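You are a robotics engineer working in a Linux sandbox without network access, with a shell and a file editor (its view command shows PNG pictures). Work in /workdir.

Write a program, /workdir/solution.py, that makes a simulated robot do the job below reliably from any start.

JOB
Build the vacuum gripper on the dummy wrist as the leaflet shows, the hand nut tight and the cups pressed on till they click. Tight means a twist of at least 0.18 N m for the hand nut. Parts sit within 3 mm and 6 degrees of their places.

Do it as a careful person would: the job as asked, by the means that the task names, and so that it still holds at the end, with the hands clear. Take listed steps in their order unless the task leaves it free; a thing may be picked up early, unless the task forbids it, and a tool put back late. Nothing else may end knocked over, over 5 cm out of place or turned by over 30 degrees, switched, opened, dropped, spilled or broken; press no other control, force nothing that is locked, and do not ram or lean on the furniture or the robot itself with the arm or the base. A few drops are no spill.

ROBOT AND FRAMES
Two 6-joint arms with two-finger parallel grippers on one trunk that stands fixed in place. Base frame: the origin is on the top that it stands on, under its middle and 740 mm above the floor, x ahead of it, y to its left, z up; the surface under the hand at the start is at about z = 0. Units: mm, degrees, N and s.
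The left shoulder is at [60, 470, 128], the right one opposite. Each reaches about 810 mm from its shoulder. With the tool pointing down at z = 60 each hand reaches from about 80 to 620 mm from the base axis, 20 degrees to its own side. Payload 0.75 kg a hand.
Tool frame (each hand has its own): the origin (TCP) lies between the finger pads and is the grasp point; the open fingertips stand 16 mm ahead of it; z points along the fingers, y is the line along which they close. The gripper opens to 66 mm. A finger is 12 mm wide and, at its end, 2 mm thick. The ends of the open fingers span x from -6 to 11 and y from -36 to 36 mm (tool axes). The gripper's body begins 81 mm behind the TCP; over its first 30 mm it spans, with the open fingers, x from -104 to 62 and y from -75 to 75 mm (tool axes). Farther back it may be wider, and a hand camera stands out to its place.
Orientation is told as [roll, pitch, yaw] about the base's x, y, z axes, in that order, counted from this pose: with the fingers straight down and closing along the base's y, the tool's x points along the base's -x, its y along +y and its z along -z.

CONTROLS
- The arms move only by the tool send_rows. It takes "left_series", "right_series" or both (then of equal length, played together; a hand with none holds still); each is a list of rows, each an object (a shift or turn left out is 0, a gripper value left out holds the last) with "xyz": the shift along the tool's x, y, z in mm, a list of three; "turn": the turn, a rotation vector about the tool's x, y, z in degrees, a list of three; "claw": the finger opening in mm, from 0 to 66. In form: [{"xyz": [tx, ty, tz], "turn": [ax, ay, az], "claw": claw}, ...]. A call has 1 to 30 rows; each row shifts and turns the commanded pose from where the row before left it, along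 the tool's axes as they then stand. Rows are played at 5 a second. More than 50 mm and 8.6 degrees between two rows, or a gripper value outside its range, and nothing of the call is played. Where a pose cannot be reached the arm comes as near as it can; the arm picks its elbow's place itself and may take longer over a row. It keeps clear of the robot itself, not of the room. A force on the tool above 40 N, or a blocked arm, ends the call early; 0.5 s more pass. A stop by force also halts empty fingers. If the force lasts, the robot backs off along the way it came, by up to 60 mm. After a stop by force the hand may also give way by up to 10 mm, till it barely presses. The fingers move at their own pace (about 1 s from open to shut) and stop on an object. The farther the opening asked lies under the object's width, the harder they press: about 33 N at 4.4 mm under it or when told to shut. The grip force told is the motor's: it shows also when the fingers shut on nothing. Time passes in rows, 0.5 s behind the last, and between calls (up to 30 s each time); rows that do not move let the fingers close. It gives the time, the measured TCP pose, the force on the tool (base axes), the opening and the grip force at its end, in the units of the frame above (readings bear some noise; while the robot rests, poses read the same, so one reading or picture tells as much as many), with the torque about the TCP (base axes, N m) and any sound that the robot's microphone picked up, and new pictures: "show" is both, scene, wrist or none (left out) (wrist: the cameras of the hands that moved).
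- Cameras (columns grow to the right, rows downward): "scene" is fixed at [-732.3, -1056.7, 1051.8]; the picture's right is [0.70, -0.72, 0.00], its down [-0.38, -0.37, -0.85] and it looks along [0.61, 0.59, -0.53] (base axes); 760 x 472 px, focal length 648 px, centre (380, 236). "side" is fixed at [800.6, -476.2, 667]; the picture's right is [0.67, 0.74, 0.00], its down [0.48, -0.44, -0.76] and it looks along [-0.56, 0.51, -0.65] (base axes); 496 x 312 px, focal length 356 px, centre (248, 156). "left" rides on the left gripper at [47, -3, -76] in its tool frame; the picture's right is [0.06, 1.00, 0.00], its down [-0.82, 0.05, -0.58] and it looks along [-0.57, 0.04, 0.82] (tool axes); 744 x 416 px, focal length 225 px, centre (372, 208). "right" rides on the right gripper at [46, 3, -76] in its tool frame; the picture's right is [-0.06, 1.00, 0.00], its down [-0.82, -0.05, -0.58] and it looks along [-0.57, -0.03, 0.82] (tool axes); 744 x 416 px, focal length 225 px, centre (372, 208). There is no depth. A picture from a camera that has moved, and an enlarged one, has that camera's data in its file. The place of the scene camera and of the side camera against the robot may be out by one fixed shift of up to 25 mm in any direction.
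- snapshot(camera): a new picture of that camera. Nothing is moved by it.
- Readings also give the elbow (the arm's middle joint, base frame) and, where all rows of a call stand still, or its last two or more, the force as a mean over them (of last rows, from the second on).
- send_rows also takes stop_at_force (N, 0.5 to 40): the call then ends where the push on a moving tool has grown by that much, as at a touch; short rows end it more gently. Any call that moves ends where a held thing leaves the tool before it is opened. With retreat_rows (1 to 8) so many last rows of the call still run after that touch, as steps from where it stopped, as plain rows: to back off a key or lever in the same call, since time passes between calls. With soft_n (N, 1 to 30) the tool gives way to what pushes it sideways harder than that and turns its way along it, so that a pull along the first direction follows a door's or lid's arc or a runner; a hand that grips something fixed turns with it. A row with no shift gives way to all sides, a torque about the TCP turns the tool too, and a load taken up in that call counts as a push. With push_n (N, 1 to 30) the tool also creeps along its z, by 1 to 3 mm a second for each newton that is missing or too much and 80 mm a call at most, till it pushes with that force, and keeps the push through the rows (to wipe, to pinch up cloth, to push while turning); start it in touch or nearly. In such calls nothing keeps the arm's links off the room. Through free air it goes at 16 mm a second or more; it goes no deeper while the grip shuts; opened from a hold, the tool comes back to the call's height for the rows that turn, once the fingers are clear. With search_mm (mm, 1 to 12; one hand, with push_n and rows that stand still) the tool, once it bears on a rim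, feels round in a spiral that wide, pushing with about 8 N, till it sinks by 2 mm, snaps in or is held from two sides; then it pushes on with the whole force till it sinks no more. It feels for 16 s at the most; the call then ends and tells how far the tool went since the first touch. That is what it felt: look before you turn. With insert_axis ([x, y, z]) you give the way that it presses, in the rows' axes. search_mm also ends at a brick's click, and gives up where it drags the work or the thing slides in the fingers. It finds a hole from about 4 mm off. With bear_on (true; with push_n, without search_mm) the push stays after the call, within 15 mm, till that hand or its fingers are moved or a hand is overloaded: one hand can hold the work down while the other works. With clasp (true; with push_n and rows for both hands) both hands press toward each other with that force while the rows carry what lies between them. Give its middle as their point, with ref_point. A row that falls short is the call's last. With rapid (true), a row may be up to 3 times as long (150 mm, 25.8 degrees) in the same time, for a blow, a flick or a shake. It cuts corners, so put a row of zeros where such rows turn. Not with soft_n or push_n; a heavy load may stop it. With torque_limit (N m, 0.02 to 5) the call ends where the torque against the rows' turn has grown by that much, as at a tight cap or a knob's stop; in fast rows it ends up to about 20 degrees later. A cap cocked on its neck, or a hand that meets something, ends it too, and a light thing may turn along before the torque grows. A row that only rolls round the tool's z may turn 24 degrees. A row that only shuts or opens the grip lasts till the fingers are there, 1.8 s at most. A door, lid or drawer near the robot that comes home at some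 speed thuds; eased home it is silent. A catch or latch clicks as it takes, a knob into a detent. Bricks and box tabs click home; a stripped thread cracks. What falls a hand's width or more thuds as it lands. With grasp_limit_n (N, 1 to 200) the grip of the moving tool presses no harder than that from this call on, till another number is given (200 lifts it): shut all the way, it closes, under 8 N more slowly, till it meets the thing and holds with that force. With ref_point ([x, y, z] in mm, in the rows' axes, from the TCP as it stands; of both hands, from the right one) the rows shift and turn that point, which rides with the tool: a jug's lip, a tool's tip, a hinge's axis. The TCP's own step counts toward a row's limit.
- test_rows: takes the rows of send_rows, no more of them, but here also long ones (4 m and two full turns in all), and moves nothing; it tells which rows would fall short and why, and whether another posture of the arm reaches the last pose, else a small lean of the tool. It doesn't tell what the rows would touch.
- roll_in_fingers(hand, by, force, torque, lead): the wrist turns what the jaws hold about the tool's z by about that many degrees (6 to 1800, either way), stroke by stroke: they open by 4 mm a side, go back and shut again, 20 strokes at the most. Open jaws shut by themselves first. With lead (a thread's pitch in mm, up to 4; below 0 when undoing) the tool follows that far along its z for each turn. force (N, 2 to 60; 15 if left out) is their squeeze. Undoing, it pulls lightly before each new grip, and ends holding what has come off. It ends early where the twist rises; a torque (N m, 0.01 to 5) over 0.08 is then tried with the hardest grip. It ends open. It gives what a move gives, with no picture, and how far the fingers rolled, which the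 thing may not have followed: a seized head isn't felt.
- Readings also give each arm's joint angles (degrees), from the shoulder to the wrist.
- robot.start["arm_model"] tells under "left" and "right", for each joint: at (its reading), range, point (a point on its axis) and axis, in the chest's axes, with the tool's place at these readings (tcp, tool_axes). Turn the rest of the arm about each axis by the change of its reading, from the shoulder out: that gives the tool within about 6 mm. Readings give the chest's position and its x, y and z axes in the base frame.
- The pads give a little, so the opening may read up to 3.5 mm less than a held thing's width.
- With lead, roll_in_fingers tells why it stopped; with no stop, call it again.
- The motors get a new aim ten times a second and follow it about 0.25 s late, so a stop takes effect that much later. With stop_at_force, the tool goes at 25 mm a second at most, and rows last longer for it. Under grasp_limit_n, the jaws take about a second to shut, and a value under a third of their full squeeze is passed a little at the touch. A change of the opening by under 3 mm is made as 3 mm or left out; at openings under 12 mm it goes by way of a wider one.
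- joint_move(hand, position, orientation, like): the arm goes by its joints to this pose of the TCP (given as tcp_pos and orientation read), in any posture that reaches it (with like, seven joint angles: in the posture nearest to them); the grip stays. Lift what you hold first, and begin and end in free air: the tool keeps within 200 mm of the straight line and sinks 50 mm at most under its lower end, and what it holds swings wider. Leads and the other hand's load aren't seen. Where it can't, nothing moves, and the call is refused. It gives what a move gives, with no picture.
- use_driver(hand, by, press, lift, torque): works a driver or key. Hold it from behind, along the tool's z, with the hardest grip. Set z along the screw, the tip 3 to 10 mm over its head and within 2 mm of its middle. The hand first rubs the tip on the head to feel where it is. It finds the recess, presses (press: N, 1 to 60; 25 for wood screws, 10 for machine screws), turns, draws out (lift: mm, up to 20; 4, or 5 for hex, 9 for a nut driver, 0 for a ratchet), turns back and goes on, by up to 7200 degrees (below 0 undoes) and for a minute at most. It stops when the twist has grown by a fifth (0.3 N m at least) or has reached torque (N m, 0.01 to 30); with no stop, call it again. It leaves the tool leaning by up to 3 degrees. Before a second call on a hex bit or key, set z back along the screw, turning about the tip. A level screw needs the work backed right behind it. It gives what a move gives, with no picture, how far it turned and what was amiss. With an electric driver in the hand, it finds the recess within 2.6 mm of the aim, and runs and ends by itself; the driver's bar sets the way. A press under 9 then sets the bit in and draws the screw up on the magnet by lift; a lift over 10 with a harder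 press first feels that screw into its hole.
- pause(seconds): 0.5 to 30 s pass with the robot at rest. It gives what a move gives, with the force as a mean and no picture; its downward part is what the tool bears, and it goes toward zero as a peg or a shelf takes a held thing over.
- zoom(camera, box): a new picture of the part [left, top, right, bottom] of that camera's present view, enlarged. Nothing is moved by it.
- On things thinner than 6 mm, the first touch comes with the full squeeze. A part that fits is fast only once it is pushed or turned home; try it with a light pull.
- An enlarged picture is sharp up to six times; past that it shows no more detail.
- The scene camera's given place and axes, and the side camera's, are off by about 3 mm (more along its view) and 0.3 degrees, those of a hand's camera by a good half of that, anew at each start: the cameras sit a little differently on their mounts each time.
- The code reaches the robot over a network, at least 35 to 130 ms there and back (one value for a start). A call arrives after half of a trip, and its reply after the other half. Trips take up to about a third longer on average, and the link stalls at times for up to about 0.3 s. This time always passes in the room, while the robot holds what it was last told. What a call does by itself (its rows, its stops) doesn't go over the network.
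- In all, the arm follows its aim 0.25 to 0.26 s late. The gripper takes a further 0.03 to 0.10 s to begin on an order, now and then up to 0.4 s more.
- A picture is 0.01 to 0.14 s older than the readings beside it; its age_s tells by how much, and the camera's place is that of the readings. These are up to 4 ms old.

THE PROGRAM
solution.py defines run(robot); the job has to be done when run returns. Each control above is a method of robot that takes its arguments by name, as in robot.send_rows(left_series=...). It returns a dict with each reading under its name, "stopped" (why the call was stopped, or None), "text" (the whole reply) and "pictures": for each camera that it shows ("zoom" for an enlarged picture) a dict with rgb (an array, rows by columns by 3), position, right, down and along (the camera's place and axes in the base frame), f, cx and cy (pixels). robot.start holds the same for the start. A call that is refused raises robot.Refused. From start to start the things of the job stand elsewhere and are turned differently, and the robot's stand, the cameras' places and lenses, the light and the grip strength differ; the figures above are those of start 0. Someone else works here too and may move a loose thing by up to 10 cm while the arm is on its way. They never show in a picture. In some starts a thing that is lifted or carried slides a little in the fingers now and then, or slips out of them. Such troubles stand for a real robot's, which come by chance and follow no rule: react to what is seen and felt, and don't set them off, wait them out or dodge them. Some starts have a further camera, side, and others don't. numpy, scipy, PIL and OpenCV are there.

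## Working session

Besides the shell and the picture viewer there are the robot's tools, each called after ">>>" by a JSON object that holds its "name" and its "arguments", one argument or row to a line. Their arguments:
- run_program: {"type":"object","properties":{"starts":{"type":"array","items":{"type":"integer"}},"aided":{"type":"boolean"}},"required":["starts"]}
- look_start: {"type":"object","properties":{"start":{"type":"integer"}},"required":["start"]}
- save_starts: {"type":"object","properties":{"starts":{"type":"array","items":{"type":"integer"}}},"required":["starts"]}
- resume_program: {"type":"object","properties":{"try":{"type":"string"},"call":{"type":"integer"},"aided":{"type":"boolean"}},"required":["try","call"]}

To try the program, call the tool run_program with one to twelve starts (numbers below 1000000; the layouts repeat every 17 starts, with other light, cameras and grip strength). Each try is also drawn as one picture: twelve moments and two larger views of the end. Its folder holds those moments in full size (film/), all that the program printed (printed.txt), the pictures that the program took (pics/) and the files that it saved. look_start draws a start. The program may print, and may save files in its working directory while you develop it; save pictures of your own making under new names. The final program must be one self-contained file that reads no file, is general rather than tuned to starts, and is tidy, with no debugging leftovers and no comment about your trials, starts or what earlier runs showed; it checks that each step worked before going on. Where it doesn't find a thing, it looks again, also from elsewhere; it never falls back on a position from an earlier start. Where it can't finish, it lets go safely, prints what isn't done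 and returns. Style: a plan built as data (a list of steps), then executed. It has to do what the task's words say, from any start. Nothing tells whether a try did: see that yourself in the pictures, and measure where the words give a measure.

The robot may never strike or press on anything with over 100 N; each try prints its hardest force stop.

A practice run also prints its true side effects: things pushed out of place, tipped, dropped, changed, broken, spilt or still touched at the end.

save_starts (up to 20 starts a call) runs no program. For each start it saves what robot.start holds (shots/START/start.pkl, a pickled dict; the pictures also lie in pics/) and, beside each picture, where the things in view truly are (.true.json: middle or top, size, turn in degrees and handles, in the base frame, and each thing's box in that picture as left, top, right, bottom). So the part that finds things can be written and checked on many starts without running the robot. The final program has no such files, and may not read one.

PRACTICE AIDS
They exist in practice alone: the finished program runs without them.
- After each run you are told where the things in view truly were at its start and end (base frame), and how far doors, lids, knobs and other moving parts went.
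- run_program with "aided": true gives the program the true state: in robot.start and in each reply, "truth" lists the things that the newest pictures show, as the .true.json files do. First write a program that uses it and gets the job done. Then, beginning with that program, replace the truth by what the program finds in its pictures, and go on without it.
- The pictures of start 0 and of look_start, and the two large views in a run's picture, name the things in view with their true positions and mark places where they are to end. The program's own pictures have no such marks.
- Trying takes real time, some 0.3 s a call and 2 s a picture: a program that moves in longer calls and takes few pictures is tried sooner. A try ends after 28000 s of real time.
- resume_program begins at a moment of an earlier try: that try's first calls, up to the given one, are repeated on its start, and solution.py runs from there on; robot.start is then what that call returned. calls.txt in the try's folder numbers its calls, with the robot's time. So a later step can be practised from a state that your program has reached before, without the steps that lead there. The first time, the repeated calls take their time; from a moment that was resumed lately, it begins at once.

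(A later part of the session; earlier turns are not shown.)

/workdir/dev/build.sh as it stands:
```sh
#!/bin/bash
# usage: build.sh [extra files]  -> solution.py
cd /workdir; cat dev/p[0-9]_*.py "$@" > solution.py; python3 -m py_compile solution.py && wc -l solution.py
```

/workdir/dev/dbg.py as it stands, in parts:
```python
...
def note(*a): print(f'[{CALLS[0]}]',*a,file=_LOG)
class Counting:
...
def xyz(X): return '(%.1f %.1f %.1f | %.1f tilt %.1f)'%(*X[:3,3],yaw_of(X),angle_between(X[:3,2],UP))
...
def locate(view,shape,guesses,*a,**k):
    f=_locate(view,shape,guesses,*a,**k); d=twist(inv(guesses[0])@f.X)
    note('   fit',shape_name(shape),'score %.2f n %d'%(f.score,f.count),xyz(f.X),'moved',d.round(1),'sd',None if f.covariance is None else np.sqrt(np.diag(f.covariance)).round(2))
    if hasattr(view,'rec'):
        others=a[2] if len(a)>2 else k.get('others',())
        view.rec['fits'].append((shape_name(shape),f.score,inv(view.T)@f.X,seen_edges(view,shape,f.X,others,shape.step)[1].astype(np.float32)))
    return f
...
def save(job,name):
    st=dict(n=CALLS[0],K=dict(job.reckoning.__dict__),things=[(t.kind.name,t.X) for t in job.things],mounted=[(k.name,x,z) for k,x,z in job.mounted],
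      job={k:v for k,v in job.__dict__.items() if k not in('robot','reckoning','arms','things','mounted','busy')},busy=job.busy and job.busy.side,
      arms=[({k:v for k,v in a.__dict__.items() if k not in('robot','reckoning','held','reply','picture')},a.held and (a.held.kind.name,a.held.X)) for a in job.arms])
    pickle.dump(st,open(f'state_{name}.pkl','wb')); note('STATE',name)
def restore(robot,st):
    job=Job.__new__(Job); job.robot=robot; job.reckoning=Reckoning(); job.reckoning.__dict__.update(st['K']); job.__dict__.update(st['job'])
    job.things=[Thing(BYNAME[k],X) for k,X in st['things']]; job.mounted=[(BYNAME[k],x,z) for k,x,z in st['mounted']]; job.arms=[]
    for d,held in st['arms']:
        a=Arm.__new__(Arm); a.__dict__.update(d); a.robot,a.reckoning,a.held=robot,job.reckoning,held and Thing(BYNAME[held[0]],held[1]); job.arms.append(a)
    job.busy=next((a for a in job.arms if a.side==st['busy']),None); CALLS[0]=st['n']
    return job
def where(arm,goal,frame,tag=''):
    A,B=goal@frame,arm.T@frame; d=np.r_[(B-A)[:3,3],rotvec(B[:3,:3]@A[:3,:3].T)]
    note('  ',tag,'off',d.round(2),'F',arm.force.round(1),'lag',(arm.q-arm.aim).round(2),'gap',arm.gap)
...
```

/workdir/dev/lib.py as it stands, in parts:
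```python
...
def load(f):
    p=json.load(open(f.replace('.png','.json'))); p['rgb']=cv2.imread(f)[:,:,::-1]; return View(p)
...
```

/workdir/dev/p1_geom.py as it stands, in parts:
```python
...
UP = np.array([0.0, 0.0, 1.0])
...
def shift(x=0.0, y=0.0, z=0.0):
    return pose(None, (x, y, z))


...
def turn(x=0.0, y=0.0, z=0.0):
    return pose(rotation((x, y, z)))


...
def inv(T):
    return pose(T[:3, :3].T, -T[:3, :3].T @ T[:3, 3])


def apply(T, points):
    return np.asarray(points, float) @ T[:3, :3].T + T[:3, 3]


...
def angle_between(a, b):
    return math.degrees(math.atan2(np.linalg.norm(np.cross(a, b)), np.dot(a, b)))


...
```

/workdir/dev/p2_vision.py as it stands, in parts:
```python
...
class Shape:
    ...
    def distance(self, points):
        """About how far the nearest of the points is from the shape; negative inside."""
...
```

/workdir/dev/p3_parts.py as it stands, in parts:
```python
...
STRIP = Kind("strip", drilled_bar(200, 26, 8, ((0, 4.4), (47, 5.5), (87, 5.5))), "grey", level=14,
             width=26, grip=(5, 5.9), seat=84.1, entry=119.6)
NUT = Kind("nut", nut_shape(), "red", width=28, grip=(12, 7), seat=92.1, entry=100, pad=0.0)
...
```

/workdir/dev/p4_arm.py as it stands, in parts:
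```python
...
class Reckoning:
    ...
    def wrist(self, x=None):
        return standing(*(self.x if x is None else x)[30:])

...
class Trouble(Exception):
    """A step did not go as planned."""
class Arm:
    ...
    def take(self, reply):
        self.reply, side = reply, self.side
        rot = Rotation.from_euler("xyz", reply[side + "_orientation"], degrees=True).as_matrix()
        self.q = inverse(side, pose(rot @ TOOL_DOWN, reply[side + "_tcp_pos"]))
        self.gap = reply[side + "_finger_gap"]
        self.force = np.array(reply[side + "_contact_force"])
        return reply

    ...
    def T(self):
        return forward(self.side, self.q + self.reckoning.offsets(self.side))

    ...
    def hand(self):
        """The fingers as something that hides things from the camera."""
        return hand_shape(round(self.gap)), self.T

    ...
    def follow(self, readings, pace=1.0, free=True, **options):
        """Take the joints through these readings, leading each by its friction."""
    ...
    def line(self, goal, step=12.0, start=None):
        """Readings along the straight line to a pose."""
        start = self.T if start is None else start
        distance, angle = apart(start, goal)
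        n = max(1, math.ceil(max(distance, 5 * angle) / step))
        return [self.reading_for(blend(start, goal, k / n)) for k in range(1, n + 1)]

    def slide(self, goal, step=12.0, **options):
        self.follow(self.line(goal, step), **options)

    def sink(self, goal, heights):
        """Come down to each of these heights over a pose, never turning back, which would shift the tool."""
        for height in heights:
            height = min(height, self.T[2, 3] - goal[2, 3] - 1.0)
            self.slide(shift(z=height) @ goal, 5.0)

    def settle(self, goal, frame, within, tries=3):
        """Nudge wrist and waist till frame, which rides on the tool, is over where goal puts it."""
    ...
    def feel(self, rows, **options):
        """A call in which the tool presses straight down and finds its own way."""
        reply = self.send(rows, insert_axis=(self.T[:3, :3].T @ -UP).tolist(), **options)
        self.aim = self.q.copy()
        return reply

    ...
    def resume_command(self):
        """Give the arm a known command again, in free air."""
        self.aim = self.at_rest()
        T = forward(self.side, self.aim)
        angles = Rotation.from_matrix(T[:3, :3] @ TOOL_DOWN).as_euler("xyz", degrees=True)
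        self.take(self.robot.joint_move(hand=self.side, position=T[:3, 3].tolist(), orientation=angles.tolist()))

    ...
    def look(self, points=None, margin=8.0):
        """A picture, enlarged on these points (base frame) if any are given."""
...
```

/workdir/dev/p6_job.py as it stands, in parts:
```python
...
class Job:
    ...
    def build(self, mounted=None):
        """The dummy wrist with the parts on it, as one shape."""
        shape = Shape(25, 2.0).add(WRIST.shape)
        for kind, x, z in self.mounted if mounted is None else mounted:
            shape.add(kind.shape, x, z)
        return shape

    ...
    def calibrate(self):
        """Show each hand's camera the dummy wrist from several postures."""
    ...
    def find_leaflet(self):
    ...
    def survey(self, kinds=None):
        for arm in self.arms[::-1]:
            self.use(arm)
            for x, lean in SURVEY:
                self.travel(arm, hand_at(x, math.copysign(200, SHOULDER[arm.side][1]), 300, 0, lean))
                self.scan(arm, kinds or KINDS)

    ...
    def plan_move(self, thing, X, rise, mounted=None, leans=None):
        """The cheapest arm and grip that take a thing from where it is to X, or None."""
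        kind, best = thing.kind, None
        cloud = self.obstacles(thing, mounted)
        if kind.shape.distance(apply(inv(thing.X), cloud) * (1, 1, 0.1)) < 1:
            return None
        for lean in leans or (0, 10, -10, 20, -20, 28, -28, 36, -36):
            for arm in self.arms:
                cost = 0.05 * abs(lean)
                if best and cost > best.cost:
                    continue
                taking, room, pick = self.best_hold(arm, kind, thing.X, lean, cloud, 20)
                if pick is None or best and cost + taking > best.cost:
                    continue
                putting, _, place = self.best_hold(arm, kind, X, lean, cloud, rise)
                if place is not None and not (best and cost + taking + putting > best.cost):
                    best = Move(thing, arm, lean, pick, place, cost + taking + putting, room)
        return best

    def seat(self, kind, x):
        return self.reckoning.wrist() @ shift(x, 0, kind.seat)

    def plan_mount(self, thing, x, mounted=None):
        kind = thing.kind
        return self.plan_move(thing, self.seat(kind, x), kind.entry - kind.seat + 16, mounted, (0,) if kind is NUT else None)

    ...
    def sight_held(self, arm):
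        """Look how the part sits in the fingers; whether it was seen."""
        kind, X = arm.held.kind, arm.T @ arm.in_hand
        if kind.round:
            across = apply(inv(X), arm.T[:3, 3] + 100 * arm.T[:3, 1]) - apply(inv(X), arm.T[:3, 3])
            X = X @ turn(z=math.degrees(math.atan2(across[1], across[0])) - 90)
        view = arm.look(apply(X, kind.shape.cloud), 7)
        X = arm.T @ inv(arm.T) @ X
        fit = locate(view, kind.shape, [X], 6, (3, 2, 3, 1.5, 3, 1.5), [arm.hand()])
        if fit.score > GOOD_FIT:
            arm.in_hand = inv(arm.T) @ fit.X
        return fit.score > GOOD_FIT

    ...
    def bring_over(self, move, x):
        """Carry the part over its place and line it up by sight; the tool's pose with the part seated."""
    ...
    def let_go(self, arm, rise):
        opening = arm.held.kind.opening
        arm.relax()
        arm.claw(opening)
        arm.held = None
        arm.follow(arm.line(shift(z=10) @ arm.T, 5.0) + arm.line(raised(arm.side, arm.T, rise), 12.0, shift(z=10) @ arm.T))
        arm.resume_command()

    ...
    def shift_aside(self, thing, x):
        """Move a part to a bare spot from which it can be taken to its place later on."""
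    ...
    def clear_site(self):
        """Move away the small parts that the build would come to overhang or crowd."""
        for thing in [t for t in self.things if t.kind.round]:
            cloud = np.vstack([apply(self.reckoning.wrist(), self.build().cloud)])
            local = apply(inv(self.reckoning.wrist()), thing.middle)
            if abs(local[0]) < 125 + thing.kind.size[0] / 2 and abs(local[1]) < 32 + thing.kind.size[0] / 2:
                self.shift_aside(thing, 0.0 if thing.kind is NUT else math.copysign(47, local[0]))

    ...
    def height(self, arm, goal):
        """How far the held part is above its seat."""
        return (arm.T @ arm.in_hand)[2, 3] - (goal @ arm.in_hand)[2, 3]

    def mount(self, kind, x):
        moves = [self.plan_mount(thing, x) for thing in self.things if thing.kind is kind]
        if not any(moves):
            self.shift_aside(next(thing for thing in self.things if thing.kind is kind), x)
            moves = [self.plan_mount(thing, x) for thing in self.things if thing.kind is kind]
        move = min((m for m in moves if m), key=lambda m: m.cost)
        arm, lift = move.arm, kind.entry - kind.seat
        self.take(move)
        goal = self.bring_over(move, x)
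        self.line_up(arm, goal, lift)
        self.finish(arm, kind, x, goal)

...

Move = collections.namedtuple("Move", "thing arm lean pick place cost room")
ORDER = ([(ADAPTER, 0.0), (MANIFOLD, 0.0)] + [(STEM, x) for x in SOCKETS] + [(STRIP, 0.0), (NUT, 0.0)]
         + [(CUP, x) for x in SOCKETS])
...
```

```bash
cd /workdir; grep -v 'obs \|joint_move\|felt' runs/019_start0/log.txt | sed 's/ sd .*//' | cut -c1-220
```

```text
[149] TAKE stem right lean 20 cost 4.4 room 26.5 (416.5 -261.1 -1.9 | 0.0 tilt 0.2) q [ 30.  10. 119.  -0.  30.   1.] [ 63.  40.  56.  10.  67. -29.]
[153]    fit stem score 0.86 n 211 (416.2 -261.1 1.1 | 0.0 tilt 0.4) moved [-0.4  0.1  3.   0.1 -0.1 -0. ]
[156]    settled in 0 off [ 0.61  0.35  0.46  0.02 -0.29  0.17] F [0.6 0.2 1.1] lag [ 0.22  0.36 -0.32 -0.78  0.39  0.48] gap 24.4
[158]    gap 8.4
[158] STATE held
[160]    fit stem score 0.85 n 158 (301.0 76.5 94.0 | 89.8 tilt 0.4) moved [ 0.4 -0.8  0.6 -0.1 -0.2 -0.2]
[161]    fit build score 0.88 n 136 (302.5 27.8 -0.2 | 88.8 tilt 0.7) moved [-1.2 -0.8 -0.2 -0.5  0.5 -1.1]
[163]    settled in 0 off [ 0.58 -0.59 12.18 -0.12  0.25  0.14] F [5.  9.6 0.3] lag [-0.19  2.85 -0.66  0.01  0.67 -0.17] gap 8.4
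[163]    START 0 0 off [ 0.58 -0.59 12.18 -0.12  0.25  0.14] F [5.  9.6 0.3] lag [-0.19  2.85 -0.66  0.01  0.67 -0.17] gap 8.4
[164]    send_rows {'push_n': 5} t 267.6 
[164]    pushed off [ 1.3   1.82 11.08  1.15 -0.47 -0.04] F [3.9 5.2 5.9] lag [0. 0. 0. 0. 0. 0.] gap 8.4
[164] time: 267.6
left_tcp_pos: [273.2, 401.4, 281.8]
left_orientation: [0.8, -0.8, -19.5]
left_contact_force: [0.7, 0.0, 0.9]
left_mean force: [0.97, -0.48, 0.35]
left_ft_torque: [0.02, -0.05, -0.01]
left_finger_gap: 24.4
left_finger_force: 0.0
left_joint angles: [18.6, -25.1, 0.0, 104.3, -0.8, 100.1, -1
[165]    send_rows {'push_n': 10, 'search_mm': 3} t 284.7 the right tool went since the first touch: [-0.5, -1.1, -1.9]
[165]    searched off [ 1.45  2.1   9.27  2.93 -1.23 -0.69] F [ 4.3  6.7 11.3] lag [0. 0. 0. 0. 0. 0.] gap 8.4
[166]    out off [-5.04 -0.45 30.37  2.43 -0.9   0.3 ] F [ 0.9  2.4 -3.2] lag [ 0.36  1.96  1.73  0.02  0.04 -0.51] gap 8.4
[169]    fit stem score 0.85 n 167 (301.8 72.8 101.4 | 89.4 tilt 4.2) moved [-2.2 -1.4  0.9 -0.2  4.8 -0.7]
[170]    fit build score 0.89 n 146 (301.6 27.5 0.2 | 89.9 tilt 0.6) moved [-1.5 -0.3  0.2 -0.3  0.5  0.4]
[175]    settled in 3 off [ 0.75 -0.26 12.49  0.4   0.07 -0.08] F [-2.1 -3.9  0.7] lag [ 0.01  0.43  0.62 -0.12  0.13  0.25] gap 8.4
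[175]    START 0 0 off [ 0.75 -0.26 12.49  0.4   0.07 -0.08] F [-2.1 -3.9  0.7] lag [ 0.01  0.43  0.62 -0.12  0.13  0.25] gap 8.4
[176]    send_rows {'push_n': 5} t 297.8 
[176]    pushed off [ 2.38  3.34 10.54  1.38 -0.51 -0.09] F [-0.6  0.4  6.8] lag [0. 0. 0. 0. 0. 0.] gap 8.4
[177]    send_rows {'push_n': 10, 'search_mm': 3} t 315.9 the right tool went since the first touch: [-4.3, -1.5, -12.1] / stopped in row 3 (right hand): it sank and bears again, or is held from two sides [cmd=meas]
[177]    searched off [-1.96  2.87 -1.64  2.82 -0.17  0.45] F [-1.2 -2.2  3.8] lag [0. 0. 0. 0. 0. 0.] gap 8.4
[178]    out off [-1.66  3.74 46.45  4.06 -0.66  0.37] F [ 1.8  2.2 -2.8] lag [-0.03  1.06  0.78  0.01 -0.33  0.16] gap 8.4
[181]    fit stem score 0.80 n 172 (303.0 70.7 101.3 | 89.5 tilt 8.0) moved [-1.6 -1.   0.4  0.2  3.5 -0.5]
[182]    fit build score 0.90 n 152 (301.1 27.7 0.8 | 90.6 tilt 0.7) moved [-1.3  0.3  0.8  0.1  0.7  1. ]
[184]    settled in 0 off [ 0.09  0.05 13.41  0.11 -0.09 -0.09] F [-0.3  0.7  2. ] lag [ 0.1   0.27  0.38 -0.26 -0.08  0.03] gap 8.4
[184]    START 1 0 off [ 1.09  0.05 13.41  0.11 -0.09 -0.09] F [-0.3  0.7  2. ] lag [ 0.1   0.27  0.38 -0.26 -0.08  0.03] gap 8.4
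[185]    send_rows {'push_n': 5} t 327.7 
[185]    pushed off [ 1.55  1.29 10.69  0.71 -0.21 -0.29] F [0.8 0.4 6.3] lag [0. 0. 0. 0. 0. 0.] gap 8.4
[186]    send_rows {'push_n': 10, 'search_mm': 3} t 334.9 the right tool went since the first touch: [-2.7, 1.1, -12.0] / stopped in row 3 (right hand): it sank and bears again, or is held from two sides [cmd=meas]
[186]    searched off [-1.    2.83 -1.59  1.14 -0.32 -0.55] F [-1.2 -2.3  3.5] lag [0. 0. 0. 0. 0. 0.] gap 8.4
[187]    out off [ 1.31  4.1  47.13  2.35 -1.06 -0.72] F [ 0.   1.2 -2.7] lag [-0.09  1.17  0.52 -0.18 -0.02  0.07] gap 8.4
[190]    fit stem score 0.83 n 174 (302.6 72.7 100.2 | 89.2 tilt 9.7) moved [-0.9 -0.8  0.5  0.1  1.6 -0.5]
[191]    fit build score 0.88 n 141 (302.2 29.3 0.3 | 90.0 tilt 0.4) moved [ 0.1 -0.6  0.3 -0.3  0.2  0.1]
[193]    settled in 0 off [ 0.06  0.01 15.48 -0.03  0.12 -0.07] F [ 0.4 -0.2  1.6] lag [ 0.17  0.42 -0.04 -0.44  0.52  0.36] gap 8.4
[193]    START 0 -1 off [ 0.06 -0.99 15.48 -0.03  0.12 -0.07] F [ 0.4 -0.2  1.6] lag [ 0.17  0.42 -0.04 -0.44  0.52  0.36] gap 8.4
[194]    send_rows {'push_n': 5} t 347.1 
[194]    pushed off [ 0.41  1.98 -1.22  0.69  0.11 -0.15] F [-0.3 -0.2  8. ] lag [0. 0. 0. 0. 0. 0.] gap 8.4
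[195]    out off [ 0.66  1.31 34.21  0.94 -0.13 -0.13] F [ 1.7  3.6 -1.8] lag [-0.02  1.74  1.21 -0.16 -0.19  0.04] gap 8.4
[198]    fit stem score 0.84 n 174 (302.3 71.9 98.9 | 89.6 tilt 9.9) moved [-0.8 -0.9  0.2 -0.1  0.6 -0.5]
[199]    fit build score 0.90 n 141 (302.6 29.1 0.1 | 89.1 tilt 0.5) moved [-0.1 -1.   0.1 -0.5  0.1 -0.8]
[201]    settled in 0 off [ 0.67  0.19 13.22  0.18 -0.06  0.13] F [-0.8  0.2  1.2] lag [ 0.13  0.31  0.27 -0.32  0.   -0.02] gap 8.4
[201]    START 0 1 off [ 0.67  1.19 13.22  0.18 -0.06  0.13] F [-0.8  0.2  1.2] lag [ 0.13  0.31  0.27 -0.32  0.   -0.02] gap 8.4
[202]    send_rows {'push_n': 5} t 359.6 
[202]    pushed off [ 1.9   2.76 10.5   0.69  0.01  0.11] F [-0.1 -0.9  6.7] lag [0. 0. 0. 0. 0. 0.] gap 8.4
[203]    send_rows {'push_n': 10, 'search_mm': 3} t 376.7 the right tool went since the first touch: [-4.1, -1.5, -11.9] / stopped in row 3 (right hand): it sank and bears again, or is held from two sides [cmd=meas]
[203]    searched off [-2.24  1.92 -1.35  1.54 -0.05 -0.77] F [2.4 0.9 3.8] lag [0. 0. 0. 0. 0. 0.] gap 8.4
[204]    out off [ 0.08  3.35 44.13  2.56 -0.45 -0.93] F [ 0.2  1.5 -3.8] lag [-0.18  1.43  0.33 -0.01  0.15  0.06] gap 8.4
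[207]    fit stem score 0.84 n 174 (301.7 71.9 99.1 | 89.6 tilt 11.1) moved [-0.9 -0.8  0.1  0.1  1.1 -0.5]
[208]    fit build score 0.88 n 140 (301.1 28.9 0.1 | 89.7 tilt 0.2) moved [-0.3  0.5  0.1 -0.   0.2  0.1]
[210]    settled in 0 off [ 0.24 -0.02 14.15  0.18 -0.    0.23] F [4.4 6.7 0.4] lag [ 0.06  2.33 -0.03 -0.06  0.37 -0.2 ] gap 8.4
[210]    START -1.5 -1.5 off [-1.26 -1.52 14.15  0.18 -0.    0.23] F [4.4 6.7 0.4] lag [ 0.06  2.33 -0.03 -0.06  0.37 -0.2 ] gap 8.4
[211]    send_rows {'push_n': 5} t 389.2 
[211]    pushed off [-0.81  0.97 -0.52  1.88 -0.79  0.31] F [0.3 0.7 2. ] lag [0. 0. 0. 0. 0. 0.] gap 8.4
[212]    out off [ 1.39  1.69 38.42  2.7  -1.5  -0.26] F [ 0.7  1.1 -3.1] lag [ 0.02  1.57  1.19 -0.22 -0.83  0.32] gap 8.4
[215]    fit stem score 0.84 n 174 (303.5 71.3 98.3 | 89.6 tilt 11.3) moved [-0.4 -0.7 -0.1 -0.   0.1 -0.2]
[216]    fit build score 0.90 n 139 (301.7 29.5 -0.4 | 89.4 tilt 0.3) moved [ 0.3 -0.1 -0.4 -0.1 -0.3 -0.3]
[218]    settled in 0 off [ 0.63 -0.63 14.56  0.15 -0.07 -0.28] F [0.6 0.8 1.8] lag [-0.22  0.18  0.35 -0.28  0.07  0.26] gap 8.4
[218]    START 2 0 off [ 2.63 -0.63 14.56  0.15 -0.07 -0.28] F [0.6 0.8 1.8] lag [-0.22  0.18  0.35 -0.28  0.07  0.26] gap 8.4
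[219]    send_rows {'push_n': 5} t 401.7 
[219]    pushed off [ 2.47  1.97 10.95  0.85 -0.26 -0.03] F [-0.5 -1.2  6.7] lag [0. 0. 0. 0. 0. 0.] gap 8.4
[220]    send_rows {'push_n': 10, 'search_mm': 3} t 418.6 the right tool went since the first touch: [1.1, 2.3, -0.6]
[220]    searched off [ 3.64  4.26 10.14  0.96 -0.03 -0.48] F [-3.9 -7.5  6.3] lag [0. 0. 0. 0. 0. 0.] gap 8.4
[221]    out off [ 5.27  5.2  29.68  1.01 -0.3   0.16] F [ 1.   0.8 -3.3] lag [-0.14  2.78  0.58  0.4  -0.12 -1.11] gap 8.4
[224]    fit stem score 0.84 n 174 (302.8 71.6 98.7 | 89.2 tilt 11.2) moved [-0.2 -0.9  0.2 -0.2 -0.1 -0.5]
[225]    fit build score 0.90 n 140 (301.5 28.5 0.3 | 89.4 tilt 0.2) moved [-0.6 -0.   0.3  0.1  0.2 -0.1]
[227]    settled in 0 off [-0.46  0.21 14.26  0.04 -0.04  0.12] F [1.  1.  0.6] lag [ 0.18  0.36  0.16 -0.37  0.25  0.16] gap 8.4
[227]    START 0 2.5 off [-0.46  2.71 14.26  0.04 -0.04  0.12] F [1.  1.  0.6] lag [ 0.18  0.36  0.16 -0.37  0.25  0.16] gap 8.4
[228]    send_rows {'push_n': 5} t 431.0 
[228]    pushed off [ 0.37  4.9   9.85  0.85 -0.08 -0.03] F [0.7 0.9 7.9] lag [0. 0. 0. 0. 0. 0.] gap 8.4
[229]    send_rows {'push_n': 10, 'search_mm': 3} t 437.2 the right tool went since the first touch: [-1.9, -3.4, -11.0] / stopped in row 3 (right hand): it sank and bears again, or is held from two sides [cmd=meas]
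[229]    searched off [-1.54  2.27 -0.92  2.    0.07  0.02] F [-0.5 -1.6  4.4] lag [0. 0. 0. 0. 0. 0.] gap 8.4
[230]    out off [ 0.14  3.96 43.69  3.4  -0.68 -0.23] F [ 1.3  1.  -3. ] lag [-0.03  1.13  0.92  0.16 -0.64  0.03] gap 8.4
```

```bash
cd /workdir; python3 - <<'EOF'
p='dev/p4_arm.py'; s=open(p).read()
s=s.replace("""            self.slide(shift(z=height) @ goal, 5.0)

    def settle""","""            readings = np.array(self.line(shift(z=height) @ goal, 5.0))
            readings[:, 1] = np.maximum(readings[:, 1], self.q[1] + 0.03)
            self.follow(readings)

    def settle""")
s=s.replace('''"""Come down to each of these heights over a pose, never turning back, which would shift the tool."""''','''"""Come down to each of these heights over a pose; the shoulder, which sticks most, never turns back."""''')
open(p,'w').write(s)
p='dev/p6_job.py'; s=open(p).read()
s=s.replace("""        kind, X = arm.held.kind, arm.T @ arm.in_hand
        if kind.round:
            across = apply(inv(X), arm.T[:3, 3] + 100 * arm.T[:3, 1]) - apply(inv(X), arm.T[:3, 3])
            X = X @ turn(z=math.degrees(math.atan2(across[1], across[0])) - 90)
        view = arm.look(apply(X, kind.shape.cloud), 7)
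        X = arm.T @ inv(arm.T) @ X
        fit = locate(view, kind.shape, [X], 6, (3, 2, 3, 1.5, 3, 1.5), [arm.hand()])
""","""        kind, in_hand = arm.held.kind, arm.in_hand
        if kind.round:
            in_hand = in_hand @ turn(z=math.degrees(math.atan2(in_hand[1, 1], in_hand[1, 0])) - 90)
        view = arm.look(apply(arm.T @ in_hand, kind.shape.cloud), 7)
        fit = locate(view, kind.shape, [arm.T @ in_hand], 6, (3, 2, 3, 1.5, 4, 1.5), [arm.hand()])
""")
old=s[s.index("    def mount(self"):s.index("Move = collections")]
new='''    def choose(self, kind, x):
        """The best loose part for this place; looks for one, or moves one within reach, if need be."""
        for _ in range(3):
            loose = [thing for thing in self.things if thing.kind is kind]
            moves = [move for move in (self.plan_mount(thing, x) for thing in loose) if move]
            if moves:
                return min(moves, key=lambda move: move.cost)
            if loose:
                self.shift_aside(loose[0], x)
            else:
                self.survey((kind,))
        raise Trouble("no %s was found within reach" % kind.name)

    def mount(self, kind, x):
        move = self.choose(kind, x)
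        arm, lift = move.arm, kind.entry - kind.seat
        self.take(move)
        for _ in range(5):
            goal = self.bring_over(move, x)
            arm.slide(shift(z=lift + 16) @ goal)
            arm.sink(goal, (lift + 8, lift + 3))
            arm.settle(goal, arm.in_hand, (0.8, 0.8, 1.0, 1.0, 0.7))
            if self.finish(arm, kind, goal):
                break
            arm.slide(shift(z=lift + 18 - self.height(arm, goal)) @ arm.T, 4.0, free=False)
            arm.resume_command()
        else:
            raise Trouble("the %s does not go on" % kind.name)
        self.let_go(arm, lift + 25)
        if not self.sits(arm, kind, x):
            raise Trouble("the %s does not sit in its place" % kind.name)
        self.mounted.append((kind, x, kind.seat))

    def finish(self, arm, kind, goal):
        arm.feel([{}] * (10 + round((kind.entry - kind.seat) / 4)), push_n=4)
        if self.height(arm, goal) > 2:
            arm.feel([{}] * 3, push_n=10, search_mm=3)
        if self.height(arm, goal) > 2 and not kind.round:
            up = arm.T[:3, :3].T @ UP
            arm.feel([{"turn": (up * a).tolist()} for a in [0.5] * 5 + [-0.5] * 10 + [0.5] * 5 + [0] * 5], push_n=6)
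        return self.height(arm, goal) < 2

    def sits(self, arm, kind, x):
        """Whether a part is seen in its place."""
        view = arm.look(apply(self.seat(kind, x), kind.shape.cloud), 12)
        X = self.seat(kind, x)
        fit = locate(view, kind.shape, [X], 5, (3, 3, 5, 3, 3, 3), [arm.hand(), (self.build(), self.reckoning.wrist())])
        middle = (0, 0, kind.shape.middle)
        off = np.linalg.norm(apply(fit.X, middle) - apply(X, middle))
        return fit.score > 0.5 and off < 4 and angle_between(fit.X[:3, 2], UP) < 5


'''
s=s.replace(old,new)
open(p,'w').write(s)
EOF
cat > dev/x8.py <<'EOF'
def run(robot):
    robot=Counting(robot); job=Job(robot)
    try:
        job.calibrate(); job.find_leaflet(); job.survey()
        for t in job.things: note(t.kind.name,xyz(t.X))
        save(job,'clear'); job.clear_site()
        for kind,x in ORDER[:7]:
            save(job,f'{kind.name}{x:.0f}'); job.mount(kind,x)
        save(job,'end')
    except Exception as e: note(traceback.format_exc()); print('EXC',repr(e))
    finish(robot)
EOF
dev/build.sh dev/dbg.py dev/x8.py
```

```text
1413 solution.py
```

>>> {"name": "run_program", "arguments": {
  "starts": [0,2,5,9]
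}}

```text
start 0: the program ran to its end; ended at 335 s after 218 calls; force stops 0; side effects: none; picture: runs/020_start0/film.png
truly, at the start (base frame, mm): wrist adapter middle [412.0, 288.0, 8.0], turned 140.0 degrees; vacuum manifold middle [181.0, 36.0, 11.0], turned -58.0 degrees; cup stem middle [300.0, 116.0, 26.0], turned 91.0 degrees; cup stem middle [419.0, -260.0, 26.0], turned 11.0 degrees; cup stem middle [460.0, 18.0, 26.0], turned 150.0 degrees; cup stem middle [419.0, -360.0, 26.0], turned 84.0 degrees; clamp strip middle [328.0, 343.0, 18.0], turned -94.0 degrees; hand nut middle [201.0, 388.0, 9.0], turned -151.0 degrees; suction cup middle [430.0, 71.0, 12.0], turned 102.0 degrees; suction cup middle [140.0, -189.0, 12.0], turned -1.0 degrees; suction cup middle [362.0, -39.0, 12.0], turned -64.0 degrees; suction cup middle [433.0, -138.0, 12.0], turned -120.0 degrees; stem holder middle [355.0, -205.0, 9.0], turned -90.0 degrees; strip rest middle [328.0, 343.0, 7.0], turned -94.0 degrees; leaflet middle [600.0, 106.0, 133.0], turned -92.0 degrees
truly, at the end (base frame, mm): wrist adapter middle [305.0, 30.0, 50.0], turned 89.0 degrees; vacuum manifold middle [305.0, 30.0, 69.0], turned -91.0 degrees; cup stem middle [306.0, 118.0, 94.0], turned 102.0 degrees; cup stem middle [304.0, -16.0, 94.0], turned 42.0 degrees; cup stem middle [306.0, 77.0, 94.0], turned 135.0 degrees; cup stem middle [305.0, -56.0, 94.0], turned 132.0 degrees; clamp strip middle [328.0, 343.0, 18.0], turned -94.0 degrees; hand nut middle [201.0, 388.0, 9.0], turned -151.0 degrees; suction cup middle [430.0, 71.0, 12.0], turned 102.0 degrees; suction cup middle [140.0, -189.0, 12.0], turned -1.0 degrees; suction cup middle [362.0, -39.0, 12.0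], turned -64.0 degrees; suction cup middle [433.0, -138.0, 12.0], turned -120.0 degrees; stem holder middle [355.0, -205.0, 9.0], turned -90.0 degrees; strip rest middle [328.0, 343.0, 7.0], turned -94.0 degrees; leaflet middle [600.0, 106.0, 133.0], turned -92.0 degrees
EXC Trouble('no spot was found for the strip')

start 2: the program ran to its end; ended at 116 s after 88 calls; force stops 0; side effects: vac cup is still touched; picture: runs/020_start2/film.png
truly, at the start (base frame, mm): wrist adapter middle [121.0, 72.0, 8.0], turned -54.0 degrees; vacuum manifold middle [356.0, 200.0, 11.0], turned 94.0 degrees; cup stem middle [351.0, -248.0, 26.0], turned -167.0 degrees; cup stem middle [341.0, -153.0, 26.0], turned 10.0 degrees; cup stem middle [236.0, -284.0, 26.0], turned 100.0 degrees; cup stem middle [293.0, -218.0, 26.0], turned -45.0 degrees; clamp strip middle [235.0, 229.0, 18.0], turned -122.0 degrees; hand nut middle [135.0, -89.0, 9.0], turned 50.0 degrees; suction cup middle [190.0, -353.0, 12.0], turned -88.0 degrees; suction cup middle [115.0, -299.0, 12.0], turned -136.0 degrees; suction cup middle [435.0, -238.0, 12.0], turned 32.0 degrees; suction cup middle [210.0, -224.0, 12.0], turned -55.0 degrees; stem holder middle [305.0, -355.0, 9.0], turned -90.0 degrees; leaflet middle [575.0, -163.0, 133.0], turned -90.0 degrees; strip rest middle [235.0, 229.0, 7.0], turned -122.0 degrees
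truly, at the end (base frame, mm): wrist adapter middle [121.0, 72.0, 8.0], turned -54.0 degrees; vacuum manifold middle [356.0, 200.0, 11.0], turned 94.0 degrees; cup stem middle [351.0, -248.0, 26.0], turned -167.0 degrees; cup stem middle [341.0, -153.0, 26.0], turned 10.0 degrees; cup stem middle [236.0, -284.0, 26.0], turned 100.0 degrees; cup stem middle [293.0, -218.0, 26.0], turned -45.0 degrees; clamp strip middle [235.0, 229.0, 18.0], turned -122.0 degrees; hand nut middle [135.0, -89.0, 9.0], turned 50.0 degrees; suction cup middle [190.0, -353.0, 12.0], turned -88.0 degrees; suction cup middle [115.0, -299.0, 12.0], turned -136.0 degrees; suction cup middle [435.0, -238.0, 12.0], turned 32.0 degrees; suction cup middle [210.0, -224.0, 12.0], turned -55.0 degrees; stem holder middle [305.0, -355.0, 9.0], turned -90.0 degrees; strip rest middle [235.0, 229.0, 7.0], turned -122.0 degrees; leaflet middle [575.0, -163.0, 133.0], turned -90.0 degrees
EXC Trouble('the cup was not gripped')

start 5: the program ran to its end; ended at 370 s after 233 calls; force stops 0; side effects: none; picture: runs/020_start5/film.png
truly, at the start (base frame, mm): wrist adapter middle [281.0, 91.0, 8.0], turned -130.0 degrees; vacuum manifold middle [415.0, 215.0, 11.0], turned -173.0 degrees; cup stem middle [364.0, -239.0, 26.0], turned 131.0 degrees; cup stem middle [373.0, -173.0, 26.0], turned -24.0 degrees; cup stem middle [217.0, -397.0, 26.0], turned -146.0 degrees; cup stem middle [242.0, -236.0, 26.0], turned -59.0 degrees; clamp strip middle [215.0, 268.0, 18.0], turned -78.0 degrees; hand nut middle [278.0, -177.0, 9.0], turned 131.0 degrees; suction cup middle [378.0, 1.0, 12.0], turned -52.0 degrees; suction cup middle [396.0, -374.0, 12.0], turned -140.0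 degrees; suction cup middle [85.0, -214.0, 12.0], turned 32.0 degrees; suction cup middle [384.0, -113.0, 12.0], turned 74.0 degrees; stem holder middle [305.0, -305.0, 9.0], turned -90.0 degrees; leaflet middle [564.0, -157.0, 133.0], turned -86.0 degrees; strip rest middle [215.0, 268.0, 7.0], turned -78.0 degrees
truly, at the end (base frame, mm): wrist adapter middle [255.0, -70.0, 50.0], turned -91.0 degrees; vacuum manifold middle [255.0, -70.0, 69.0], turned 89.0 degrees; cup stem middle [253.0, -156.0, 94.0], turned 161.0 degrees; cup stem middle [257.0, 17.0, 94.0], turned 13.0 degrees; cup stem middle [256.0, -23.0, 94.0], turned -106.0 degrees; cup stem middle [254.0, -117.0, 94.0], turned -45.0 degrees; clamp strip middle [215.0, 268.0, 18.0], turned -78.0 degrees; hand nut middle [133.0, -118.0, 9.0], turned 146.0 degrees; suction cup middle [378.0, 1.0, 12.0], turned -52.0 degrees; suction cup middle [396.0, -374.0, 12.0], turned -140.0 degrees; suction cup middle [85.0, -214.0, 12.0], turned 32.0 degrees; suction cup middle [384.0, -113.0, 12.0], turned 74.0 degrees; stem holder middle [305.0, -305.0, 9.0], turned -90.0 degrees; leaflet middle [564.0, -157.0, 133.0], turned -86.0 degrees; strip rest middle [215.0, 268.0, 7.0], turned -78.0 degrees
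EXC Trouble('no spot was found for the strip')

start 9: the program ran to its end; ended at 140 s after 96 calls; force stops 0; side effects: none; picture: runs/020_start9/film.png
truly, at the start (base frame, mm): wrist adapter middle [102.0, 24.0, 8.0], turned -162.0 degrees; vacuum manifold middle [323.0, 257.0, 11.0], turned -100.0 degrees; cup stem middle [283.0, -78.0, 26.0], turned -34.0 degrees; cup stem middle [368.0, -298.0, 26.0], turned -45.0 degrees; cup stem middle [166.0, 124.0, 26.0], turned 25.0 degrees; cup stem middle [125.0, -264.0, 26.0], turned -23.0 degrees; clamp strip middle [164.0, 263.0, 18.0], turned -56.0 degrees; hand nut middle [369.0, 95.0, 9.0], turned 14.0 degrees; suction cup middle [220.0, -208.0, 12.0], turned -27.0 degrees; suction cup middle [361.0, 27.0, 12.0], turned -103.0 degrees; suction cup middle [391.0, -37.0, 12.0], turned -145.0 degrees; suction cup middle [386.0, -386.0, 12.0], turned -65.0 degrees; stem holder middle [305.0, -205.0, 9.0], turned -90.0 degrees; leaflet middle [580.0, 29.0, 133.0], turned -103.0 degrees; strip rest middle [164.0, 263.0, 7.0], turned -56.0 degrees
truly, at the end (base frame, mm): wrist adapter middle [146.0, 47.0, 8.0], turned -162.0 degrees; vacuum manifold middle [323.0, 257.0, 11.0], turned -100.0 degrees; cup stem middle [160.0, -81.0, 26.0], turned -20.0 degrees; cup stem middle [368.0, -298.0, 26.0], turned -45.0 degrees; cup stem middle [125.0, -264.0, 26.0], turned -23.0 degrees; clamp strip middle [164.0, 263.0, 18.0], turned -56.0 degrees; hand nut middle [369.0, 95.0, 9.0], turned 14.0 degrees; suction cup middle [220.0, -208.0, 12.0], turned -27.0 degrees; suction cup middle [361.0, 27.0, 12.0], turned -103.0 degrees; suction cup middle [391.0, -37.0, 12.0], turned -145.0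 degrees; suction cup middle [386.0, -386.0, 12.0], turned -65.0 degrees; strip rest middle [164.0, 263.0, 7.0], turned -56.0 degrees; stem holder middle [305.0, -205.0, 9.0], turned -90.0 degrees
EXC Trouble('the adapter is no longer where it was')
```

```bash
cd /workdir; cat > dev/lg <<'EOF'
#!/bin/bash
# lg run from-pattern [lines]
f=$(ls -d /workdir/runs/$1*|head -1)/log.txt
sed -n "/$2/,\$p" $f | grep -v 'obs .* ok\|joint_move\|^  *[~^]*$' | sed 's/ sd .*//; s/ lag .*gap/ gap/; s/send_rows //; s/stopped in row . (\w* hand): //; s/the \w* tool went since the first touch/went/; s/  */ /g' | cut -c1-200 | head -${3:-60}
EOF
chmod +x dev/lg; dev/lg 020_start0 'STATE clear' 100; echo; dev/lg 020_start2 'STATE clear' 12
```

```text
[72] STATE clear
[72] TAKE stem left lean 0 cost 0.0 room 20.7 (297.5 118.7 -1.2 | -0.1 tilt 0.4) q [-56. 22. 98. 0. 60. 4.] [-63. 10. 117. 0. 54. -3.]
[75] fit stem score 0.82 n 189 (297.4 114.4 1.8 | -0.4 tilt 0.5) moved [-0.1 -4.3 3. -0.8 -0.2 -0.3]
[78] settled in 0 off [ 0.33 0.91 0.13 0.05 -0.16 -0.06] F [ 0. -0.2 1. ] gap 24.1
[80] gap 8.4
[82] fit stem score 0.81 n 87 (221.4 157.5 28.8 | -59.8 tilt 0.4) moved [ 0.5 0.2 0.5 -0.1 -0.2 0.7]
[84] settled in 0 off [-0.6 1.03 2.63 0.27 0.25 0.21] F [-0.2 -0.2 2.1] gap 8.4
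[90] fit stem score 0.80 n 189 (220.8 160.6 0.2 | -59.1 tilt 0.1) moved [-0. 0.8 0.2 0.1 -0. 0.1]
[90] STATE adapter0
[90] TAKE adapter left lean 0 cost 6.9 room 23.2 (409.0 289.4 0.8 | 139.6 tilt 0.4) q [-27. 18. 107. -0. 55. 13.] [-61. 34. 72. 0. 74. 29.]
[93] fit adapter score 0.91 n 185 (407.8 286.9 -0.1 | 139.6 tilt 0.1) moved [-0.7 2.6 -0.9 -0.4 0.2 -0. ]
[96] settled in 0 off [ 0.46 -0.05 -0.04 0.3 0.01 -0.11] F [-0.6 -0.1 1.7] gap 64.4
[98] gap 49.6
[100] fit adapter score 0.91 n 172 (239.7 28.3 116.8 | 89.7 tilt 0.5) moved [0. 0.3 0.4 0. 0.1 0.1]
[101] fit build score 0.83 n 445 (300.5 30.6 -1.0 | 90.0 tilt 0.2) moved [ 1.5 1.2 -1. 0.2 -0.2 0. ]
[104] settled in 0 off [ 0.35 0.13 61.12 0.05 0.12 -0.04] F [0.2 0.2 1.6] gap 49.6
[105] {'push_n': 4} t 147.0 
[105] felt [ -0.8 -0.6 -42.2] at (301.2 28.6 61.0 | 90.0 tilt 0.2) F [ 0.1 -0.7 2.3] gap 49.6
[106] {'push_n': 10, 'search_mm': 3} t 165.4 went: [-0.6, 0.0, -0.3]
[106] felt [ -0.1 -0.1 -18.3] at (301.1 28.6 42.7 | 90.5 tilt 1.5) F [ 3.6 -3.3 10.7] gap 49.6
[111] fit adapter score 0.90 n 152 (301.9 28.8 42.9 | 89.5 tilt 0.8) moved [-0.3 -0.1 0.9 -0.3 -0.7 -0.5]
[111] STATE manifold0
[111] TAKE manifold left lean 0 cost 6.0 room 27.2 (177.7 36.2 0.8 | 122.0 tilt 0.5) q [-75. 27. 92. -1. 61. -16.] [-61. 33. 70. 0. 77. 29.]
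[114] fit manifold score 0.93 n 218 (178.5 35.0 0.5 | 122.1 tilt 0.1) moved [-1.5 0. -0.3 -0.3 0.3 0.1]
[117] settled in 0 off [-0.44 0.88 -1.49 -0.02 0.13 0.11] F [ 0. -0.3 2. ] gap 50.4
[119] gap 35.8
[121] fit manifold score 0.86 n 189 (245.5 28.9 115.8 | 90.2 tilt 0.4) moved [ 0.6 0.4 0.2 0.4 -0.2 0.1]
[122] fit build score 0.85 n 194 (301.9 29.2 -0.7 | 89.9 tilt 0.1) moved [ 0.2 -0.1 -0.7 0. -0. -0.1]
[126] settled in 1 off [-0.12 0.19 41.91 0.3 0.22 -0.1 ] F [-1.8 3. -2.4] gap 35.8
[127] {'push_n': 4} t 199.2 
[127] felt [ -0.4 -0.9 -32. ] at (301.4 28.3 67.9 | 89.8 tilt 0.4) F [-1.8 3.6 0.9] gap 35.8
[128] {'push_n': 10, 'search_mm': 3} t 202.8 went: [-0.2, 0.1, -8.8] / it sank and bears again, or is held from two sides [cmd=meas]
[128] felt [-0.4 -0. -9. ] at (301.0 28.3 58.9 | 89.9 tilt 0.3) F [ 0. -3.3 5.3] gap 35.8
[133] fit manifold score 0.92 n 206 (302.2 28.9 59.6 | 89.9 tilt 0.5) moved [-0.2 -0.4 1.6 -0. -0.5 -0.1]
[133] STATE stem87
[133] TAKE stem left lean 0 cost 1.7 room 25.6 (220.3 160.7 0.2 | -59.1 tilt 0.0) q [-63. 10. 117. 0. 54. -3.] [-56. 17. 91. 0. 72. 4.]
[136] fit stem score 0.80 n 189 (221.3 159.1 1.1 | -59.1 tilt 0.4) moved [ 1.9 0. 0.9 0.1 -0.3 0. ]
[139] settled in 0 off [-0.1 0.06 0.64 -0.06 -0.01 0.05] F [-0.2 -0.5 2.5] gap 23.8
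[141] gap 8.4
[143] fit stem score 0.83 n 90 (301.9 115.0 96.0 | -60.0 tilt 0.2) moved [ 0.2 -0.5 0.5 -0. -0.1 -0.1]
[144] fit build score 0.88 n 164 (301.2 29.1 -0.2 | 89.8 tilt 0.2) moved [ 0. 0.6 -0.2 0.2 -0. -0.1]
[147] settled in 0 off [-0.11 -0.49 15.03 -0.16 0.05 -0.07] F [-1.4 -0.4 1.3] gap 8.4
[148] {'push_n': 4} t 232.5 
[148] felt [ 1.2 0.8 -17.9] at (303.1 116.4 65.7 | -60.1 tilt 0.2) F [-0.5 1.4 7.3] gap 8.4
[153] fit stem score 0.80 n 177 (303.5 116.0 69.1 | 90.0 tilt 0.3) moved [-0.1 -1.5 0.5 -0.2 0.2 0.1]
[153] STATE stem47
[153] TAKE stem left lean 10 cost 3.5 room 12.9 (458.2 20.0 -2.2 | -0.1 tilt 0.2) q [-49. 51. 47. 1. 72. -4.] [-58. 17. 92. -0. 61. 2.]
[156] fit stem score 0.85 n 202 (456.8 17.4 0.2 | -0.6 tilt 0.2) moved [-1.4 -2.6 2.4 -0.2 -0.1 -0.5]
[159] settled in 0 off [-1.06 0.58 -1.74 0.35 0.07 -0.05] F [-1. 1.4 1.1] gap 24.4
[161] gap 8.4
[164] fit stem score 0.85 n 115 (302.2 74.9 95.4 | -60.7 tilt 0.1) moved [-0.6 -0.6 0.4 0.3 -0.1 -0.4]
[165] fit build score 0.90 n 335 (300.5 30.1 -0.9 | 88.9 tilt 0.6) moved [ 0.9 1.2 -0.9 0.3 -0.5 -1. ]
[169] settled in 1 off [-0.29 0.6 12.46 0.45 0.17 0.12] F [-0.5 1.2 -0.4] gap 8.4
[170] {'push_n': 4} t 266.2 
[170] felt [ 0.4 -0.2 -12.7] at (302.4 76.6 68.0 | -60.2 tilt 0.5) F [-0.8 0.5 2.3] gap 8.4
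[175] fit stem score 0.85 n 160 (302.4 77.1 68.4 | 89.6 tilt 0.5) moved [ 0.9 -0.1 -0.2 -0.1 0.5 0.1]
[175] STATE stem-47
[175] TAKE stem right lean 0 cost 1.7 room 28.6 (416.4 -261.2 -1.7 | -0.1 tilt 0.2) q [ 30. 20. 101. -0. 58. 0.] [62. 34. 63. 0. 83. 2.]
[179] fit stem score 0.83 n 190 (416.1 -261.1 1.6 | -0.0 tilt 0.3) moved [-0.4 0.1 3.3 0.1 -0.1 0. ]
[182] settled in 0 off [-0.34 0.7 0.89 -0.22 -0. 0.18] F [ 0.3 -0.6 1.9] gap 23.5
[184] gap 8.4
[186] fit stem score 0.83 n 90 (301.5 -14.7 92.9 | 60.1 tilt 0.3) moved [ 0.5 0.6 0.2 -0.4 0.1 0.3]
[187] fit build score 0.84 n 235 (301.3 28.1 -0.8 | 88.8 tilt 0.2) moved [-1. 0.5 -0.8 0.2 0.1 -0.7]
[192] settled in 2 off [-0.05 0.6 10.39 -0.07 0.05 0.04] F [ 0.9 -0.2 -0.1] gap 8.4
[193] {'push_n': 4} t 300.9 
[193] felt [ 0.4 0.5 -11.5] at (301.2 -16.8 67.6 | 59.8 tilt 0.4) F [-2.1 -3.6 1.6] gap 8.4
[198] fit stem score 0.85 n 162 (300.6 -17.6 68.9 | 89.4 tilt 0.4) moved [ 0.3 0.3 0.3 -0.3 -0.2 0.1]
[198] STATE stem-87
[198] TAKE stem right lean 0 cost 1.7 room 64.0 (415.7 -361.8 -1.8 | -0.1 tilt 0.2) q [ 17. 14. 112. -0. 55. 2.] [60. 26. 76. 0. 77. 0.]
[201] fit stem score 0.82 n 191 (415.1 -361.1 1.0 | 0.1 tilt 0.3) moved [-0.6 0.7 2.8 0.1 -0.1 0.1]
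[204] settled in 0 off [-1.27 0.34 -1.48 -0. -0.04 0.25] F [-1.3 1.2 1.4] gap 24.4
[206] gap 8.4
[208] fit stem score 0.80 n 76 (302.4 -56.3 100.9 | 59.9 tilt 1.0) moved [ 1. 0.5 0.3 -0.4 -0.8 0.3]
[209] fit build score 0.89 n 171 (301.3 28.1 -1.1 | 89.1 tilt 0.3) moved [-0.9 0.1 -1.1 0.1 0.2 -0.1]
[212] settled in 0 off [ 0.44 0.52 13.35 0.01 -0.09 -0.14] F [0.1 0.4 1.9] gap 8.4
[213] {'push_n': 4} t 330.7 
[213] felt [ 0.1 -0.5 -16.8] at (300.7 -57.9 65.2 | 59.5 tilt 0.2) F [-0.7 -0.7 6.2] gap 8.4
[218] fit stem score 0.85 n 162 (301.2 -57.9 68.9 | 89.1 tilt 0.3) moved [ 0.1 -1. 0.3 -0.3 -0.1 -0.2]
[218] STATE strip0
[218] Traceback (most recent call last):
 File "solution.py", line 1410, in run
 save(job,f'{kind.name}{x:.0f}'); job.mount(kind,x)
 File "solution.py", line 1281, in mount
 move = self.choose(kind, x)
 File "solution.py", line 1275, in choose
 self.shift_aside(loose[0], x)
 File "solution.py", line 1251, in shift_aside
 raise Trouble("no spot was found for the %s" % kind.name)
<run_path>.Trouble: no spot was found for the strip


[80] STATE clear
[80] TAKE cup right lean 0 cost 0.2 room 20.9 (217.2 -224.2 -0.5 | -0.0 tilt 0.9) q [ 57. 2. 130. 1. 47. 26.] [ 68. -1. 134. 0. 47. -7.]
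[84] fit cup score 0.85 n 102 (217.0 -224.5 0.9 | -0.0 tilt 0.1) moved [-0.1 -0.3 1.4 -1. -0.3 0. ]
[87] settled in 0 off [-0.37 -0.38 -0.26 -0.26 0.07 0.17] F [0.7 0.5 2.5] gap 43.9
[88] Traceback (most recent call last):
 File "solution.py", line 1408, in run
 save(job,'clear'); job.clear_site()
 File "solution.py", line 1259, in clear_site
 self.shift_aside(thing, 0.0 if thing.kind is NUT else math.copysign(47, local[0]))
 File "solution.py", line 1249, in shift_aside
 self.take(move)
 File "solution.py", line 1393, in take
```

```bash
cd /workdir; python3 - <<'EOF'
p='dev/p6_job.py'; s=open(p).read()
s=s.replace("""        if kind.shape.distance(apply(inv(thing.X), cloud) * (1, 1, 0.1)) < 1:
            return None
""","""        around = apply(inv(thing.X), cloud)
        if kind.shape.distance(around[around[:, 2] > 3] * (1, 1, 0.05)) < 1:
            return None
""")
s=s.replace("""        arm.feel([{}] * (10 + round((kind.entry - kind.seat) / 4)), push_n=4)
""","""        for rows in (14, 30):
            was = self.height(arm, goal)
            arm.feel([{}] * rows, push_n=4)
            if not 2 < self.height(arm, goal) < was - 16:
                break
""")
open(p,'w').write(s)
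EOF
cat > dev/x9.py <<'EOF'
def run(robot):
    robot=Counting(robot); job=restore(robot,pickle.load(open('/workdir/runs/020_start0/state_strip0.pkl','rb')))
    try:
        job.mount(STRIP,0.); save(job,'nut')
        move=job.choose(NUT,0.); arm=move.arm; job.take(move); lift=NUT.entry-NUT.seat
        goal=job.bring_over(move,0.); F=arm.in_hand; note('in hand',xyz(F))
        arm.slide(shift(z=lift + 16) @ goal); arm.sink(goal, (lift + 8, lift + 3)); arm.settle(goal, F, (0.8, 0.8, 1.0, 1.0, 0.7)); save(job,'nut_over')
        arm.feel([{}]*12,push_n=4); where(arm,goal,F,'pushed'); arm.look(apply(goal@F,NUT.shape.cloud),25)
        r=arm.take(robot.roll_in_fingers(hand=arm.side,by=360,force=15,torque=0.3,lead=1.25)); where(arm,goal,F,'rolled'); note(r['text'][:200],arm.q); arm.look(apply(goal@F,NUT.shape.cloud),25)
        for k in range(3):
            r=arm.take(robot.roll_in_fingers(hand=arm.side,by=1800,force=15,torque=0.3,lead=1.25)); where(arm,goal,F,'rolled'); note(arm.q,r[arm.side+'_ft_torque']); arm.look(apply(goal@F,NUT.shape.cloud),25)
        save(job,'nut_done')
    except Exception: note(traceback.format_exc())
    finish(robot)
EOF
dev/build.sh dev/dbg.py dev/x9.py
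```

```text
1421 solution.py
```

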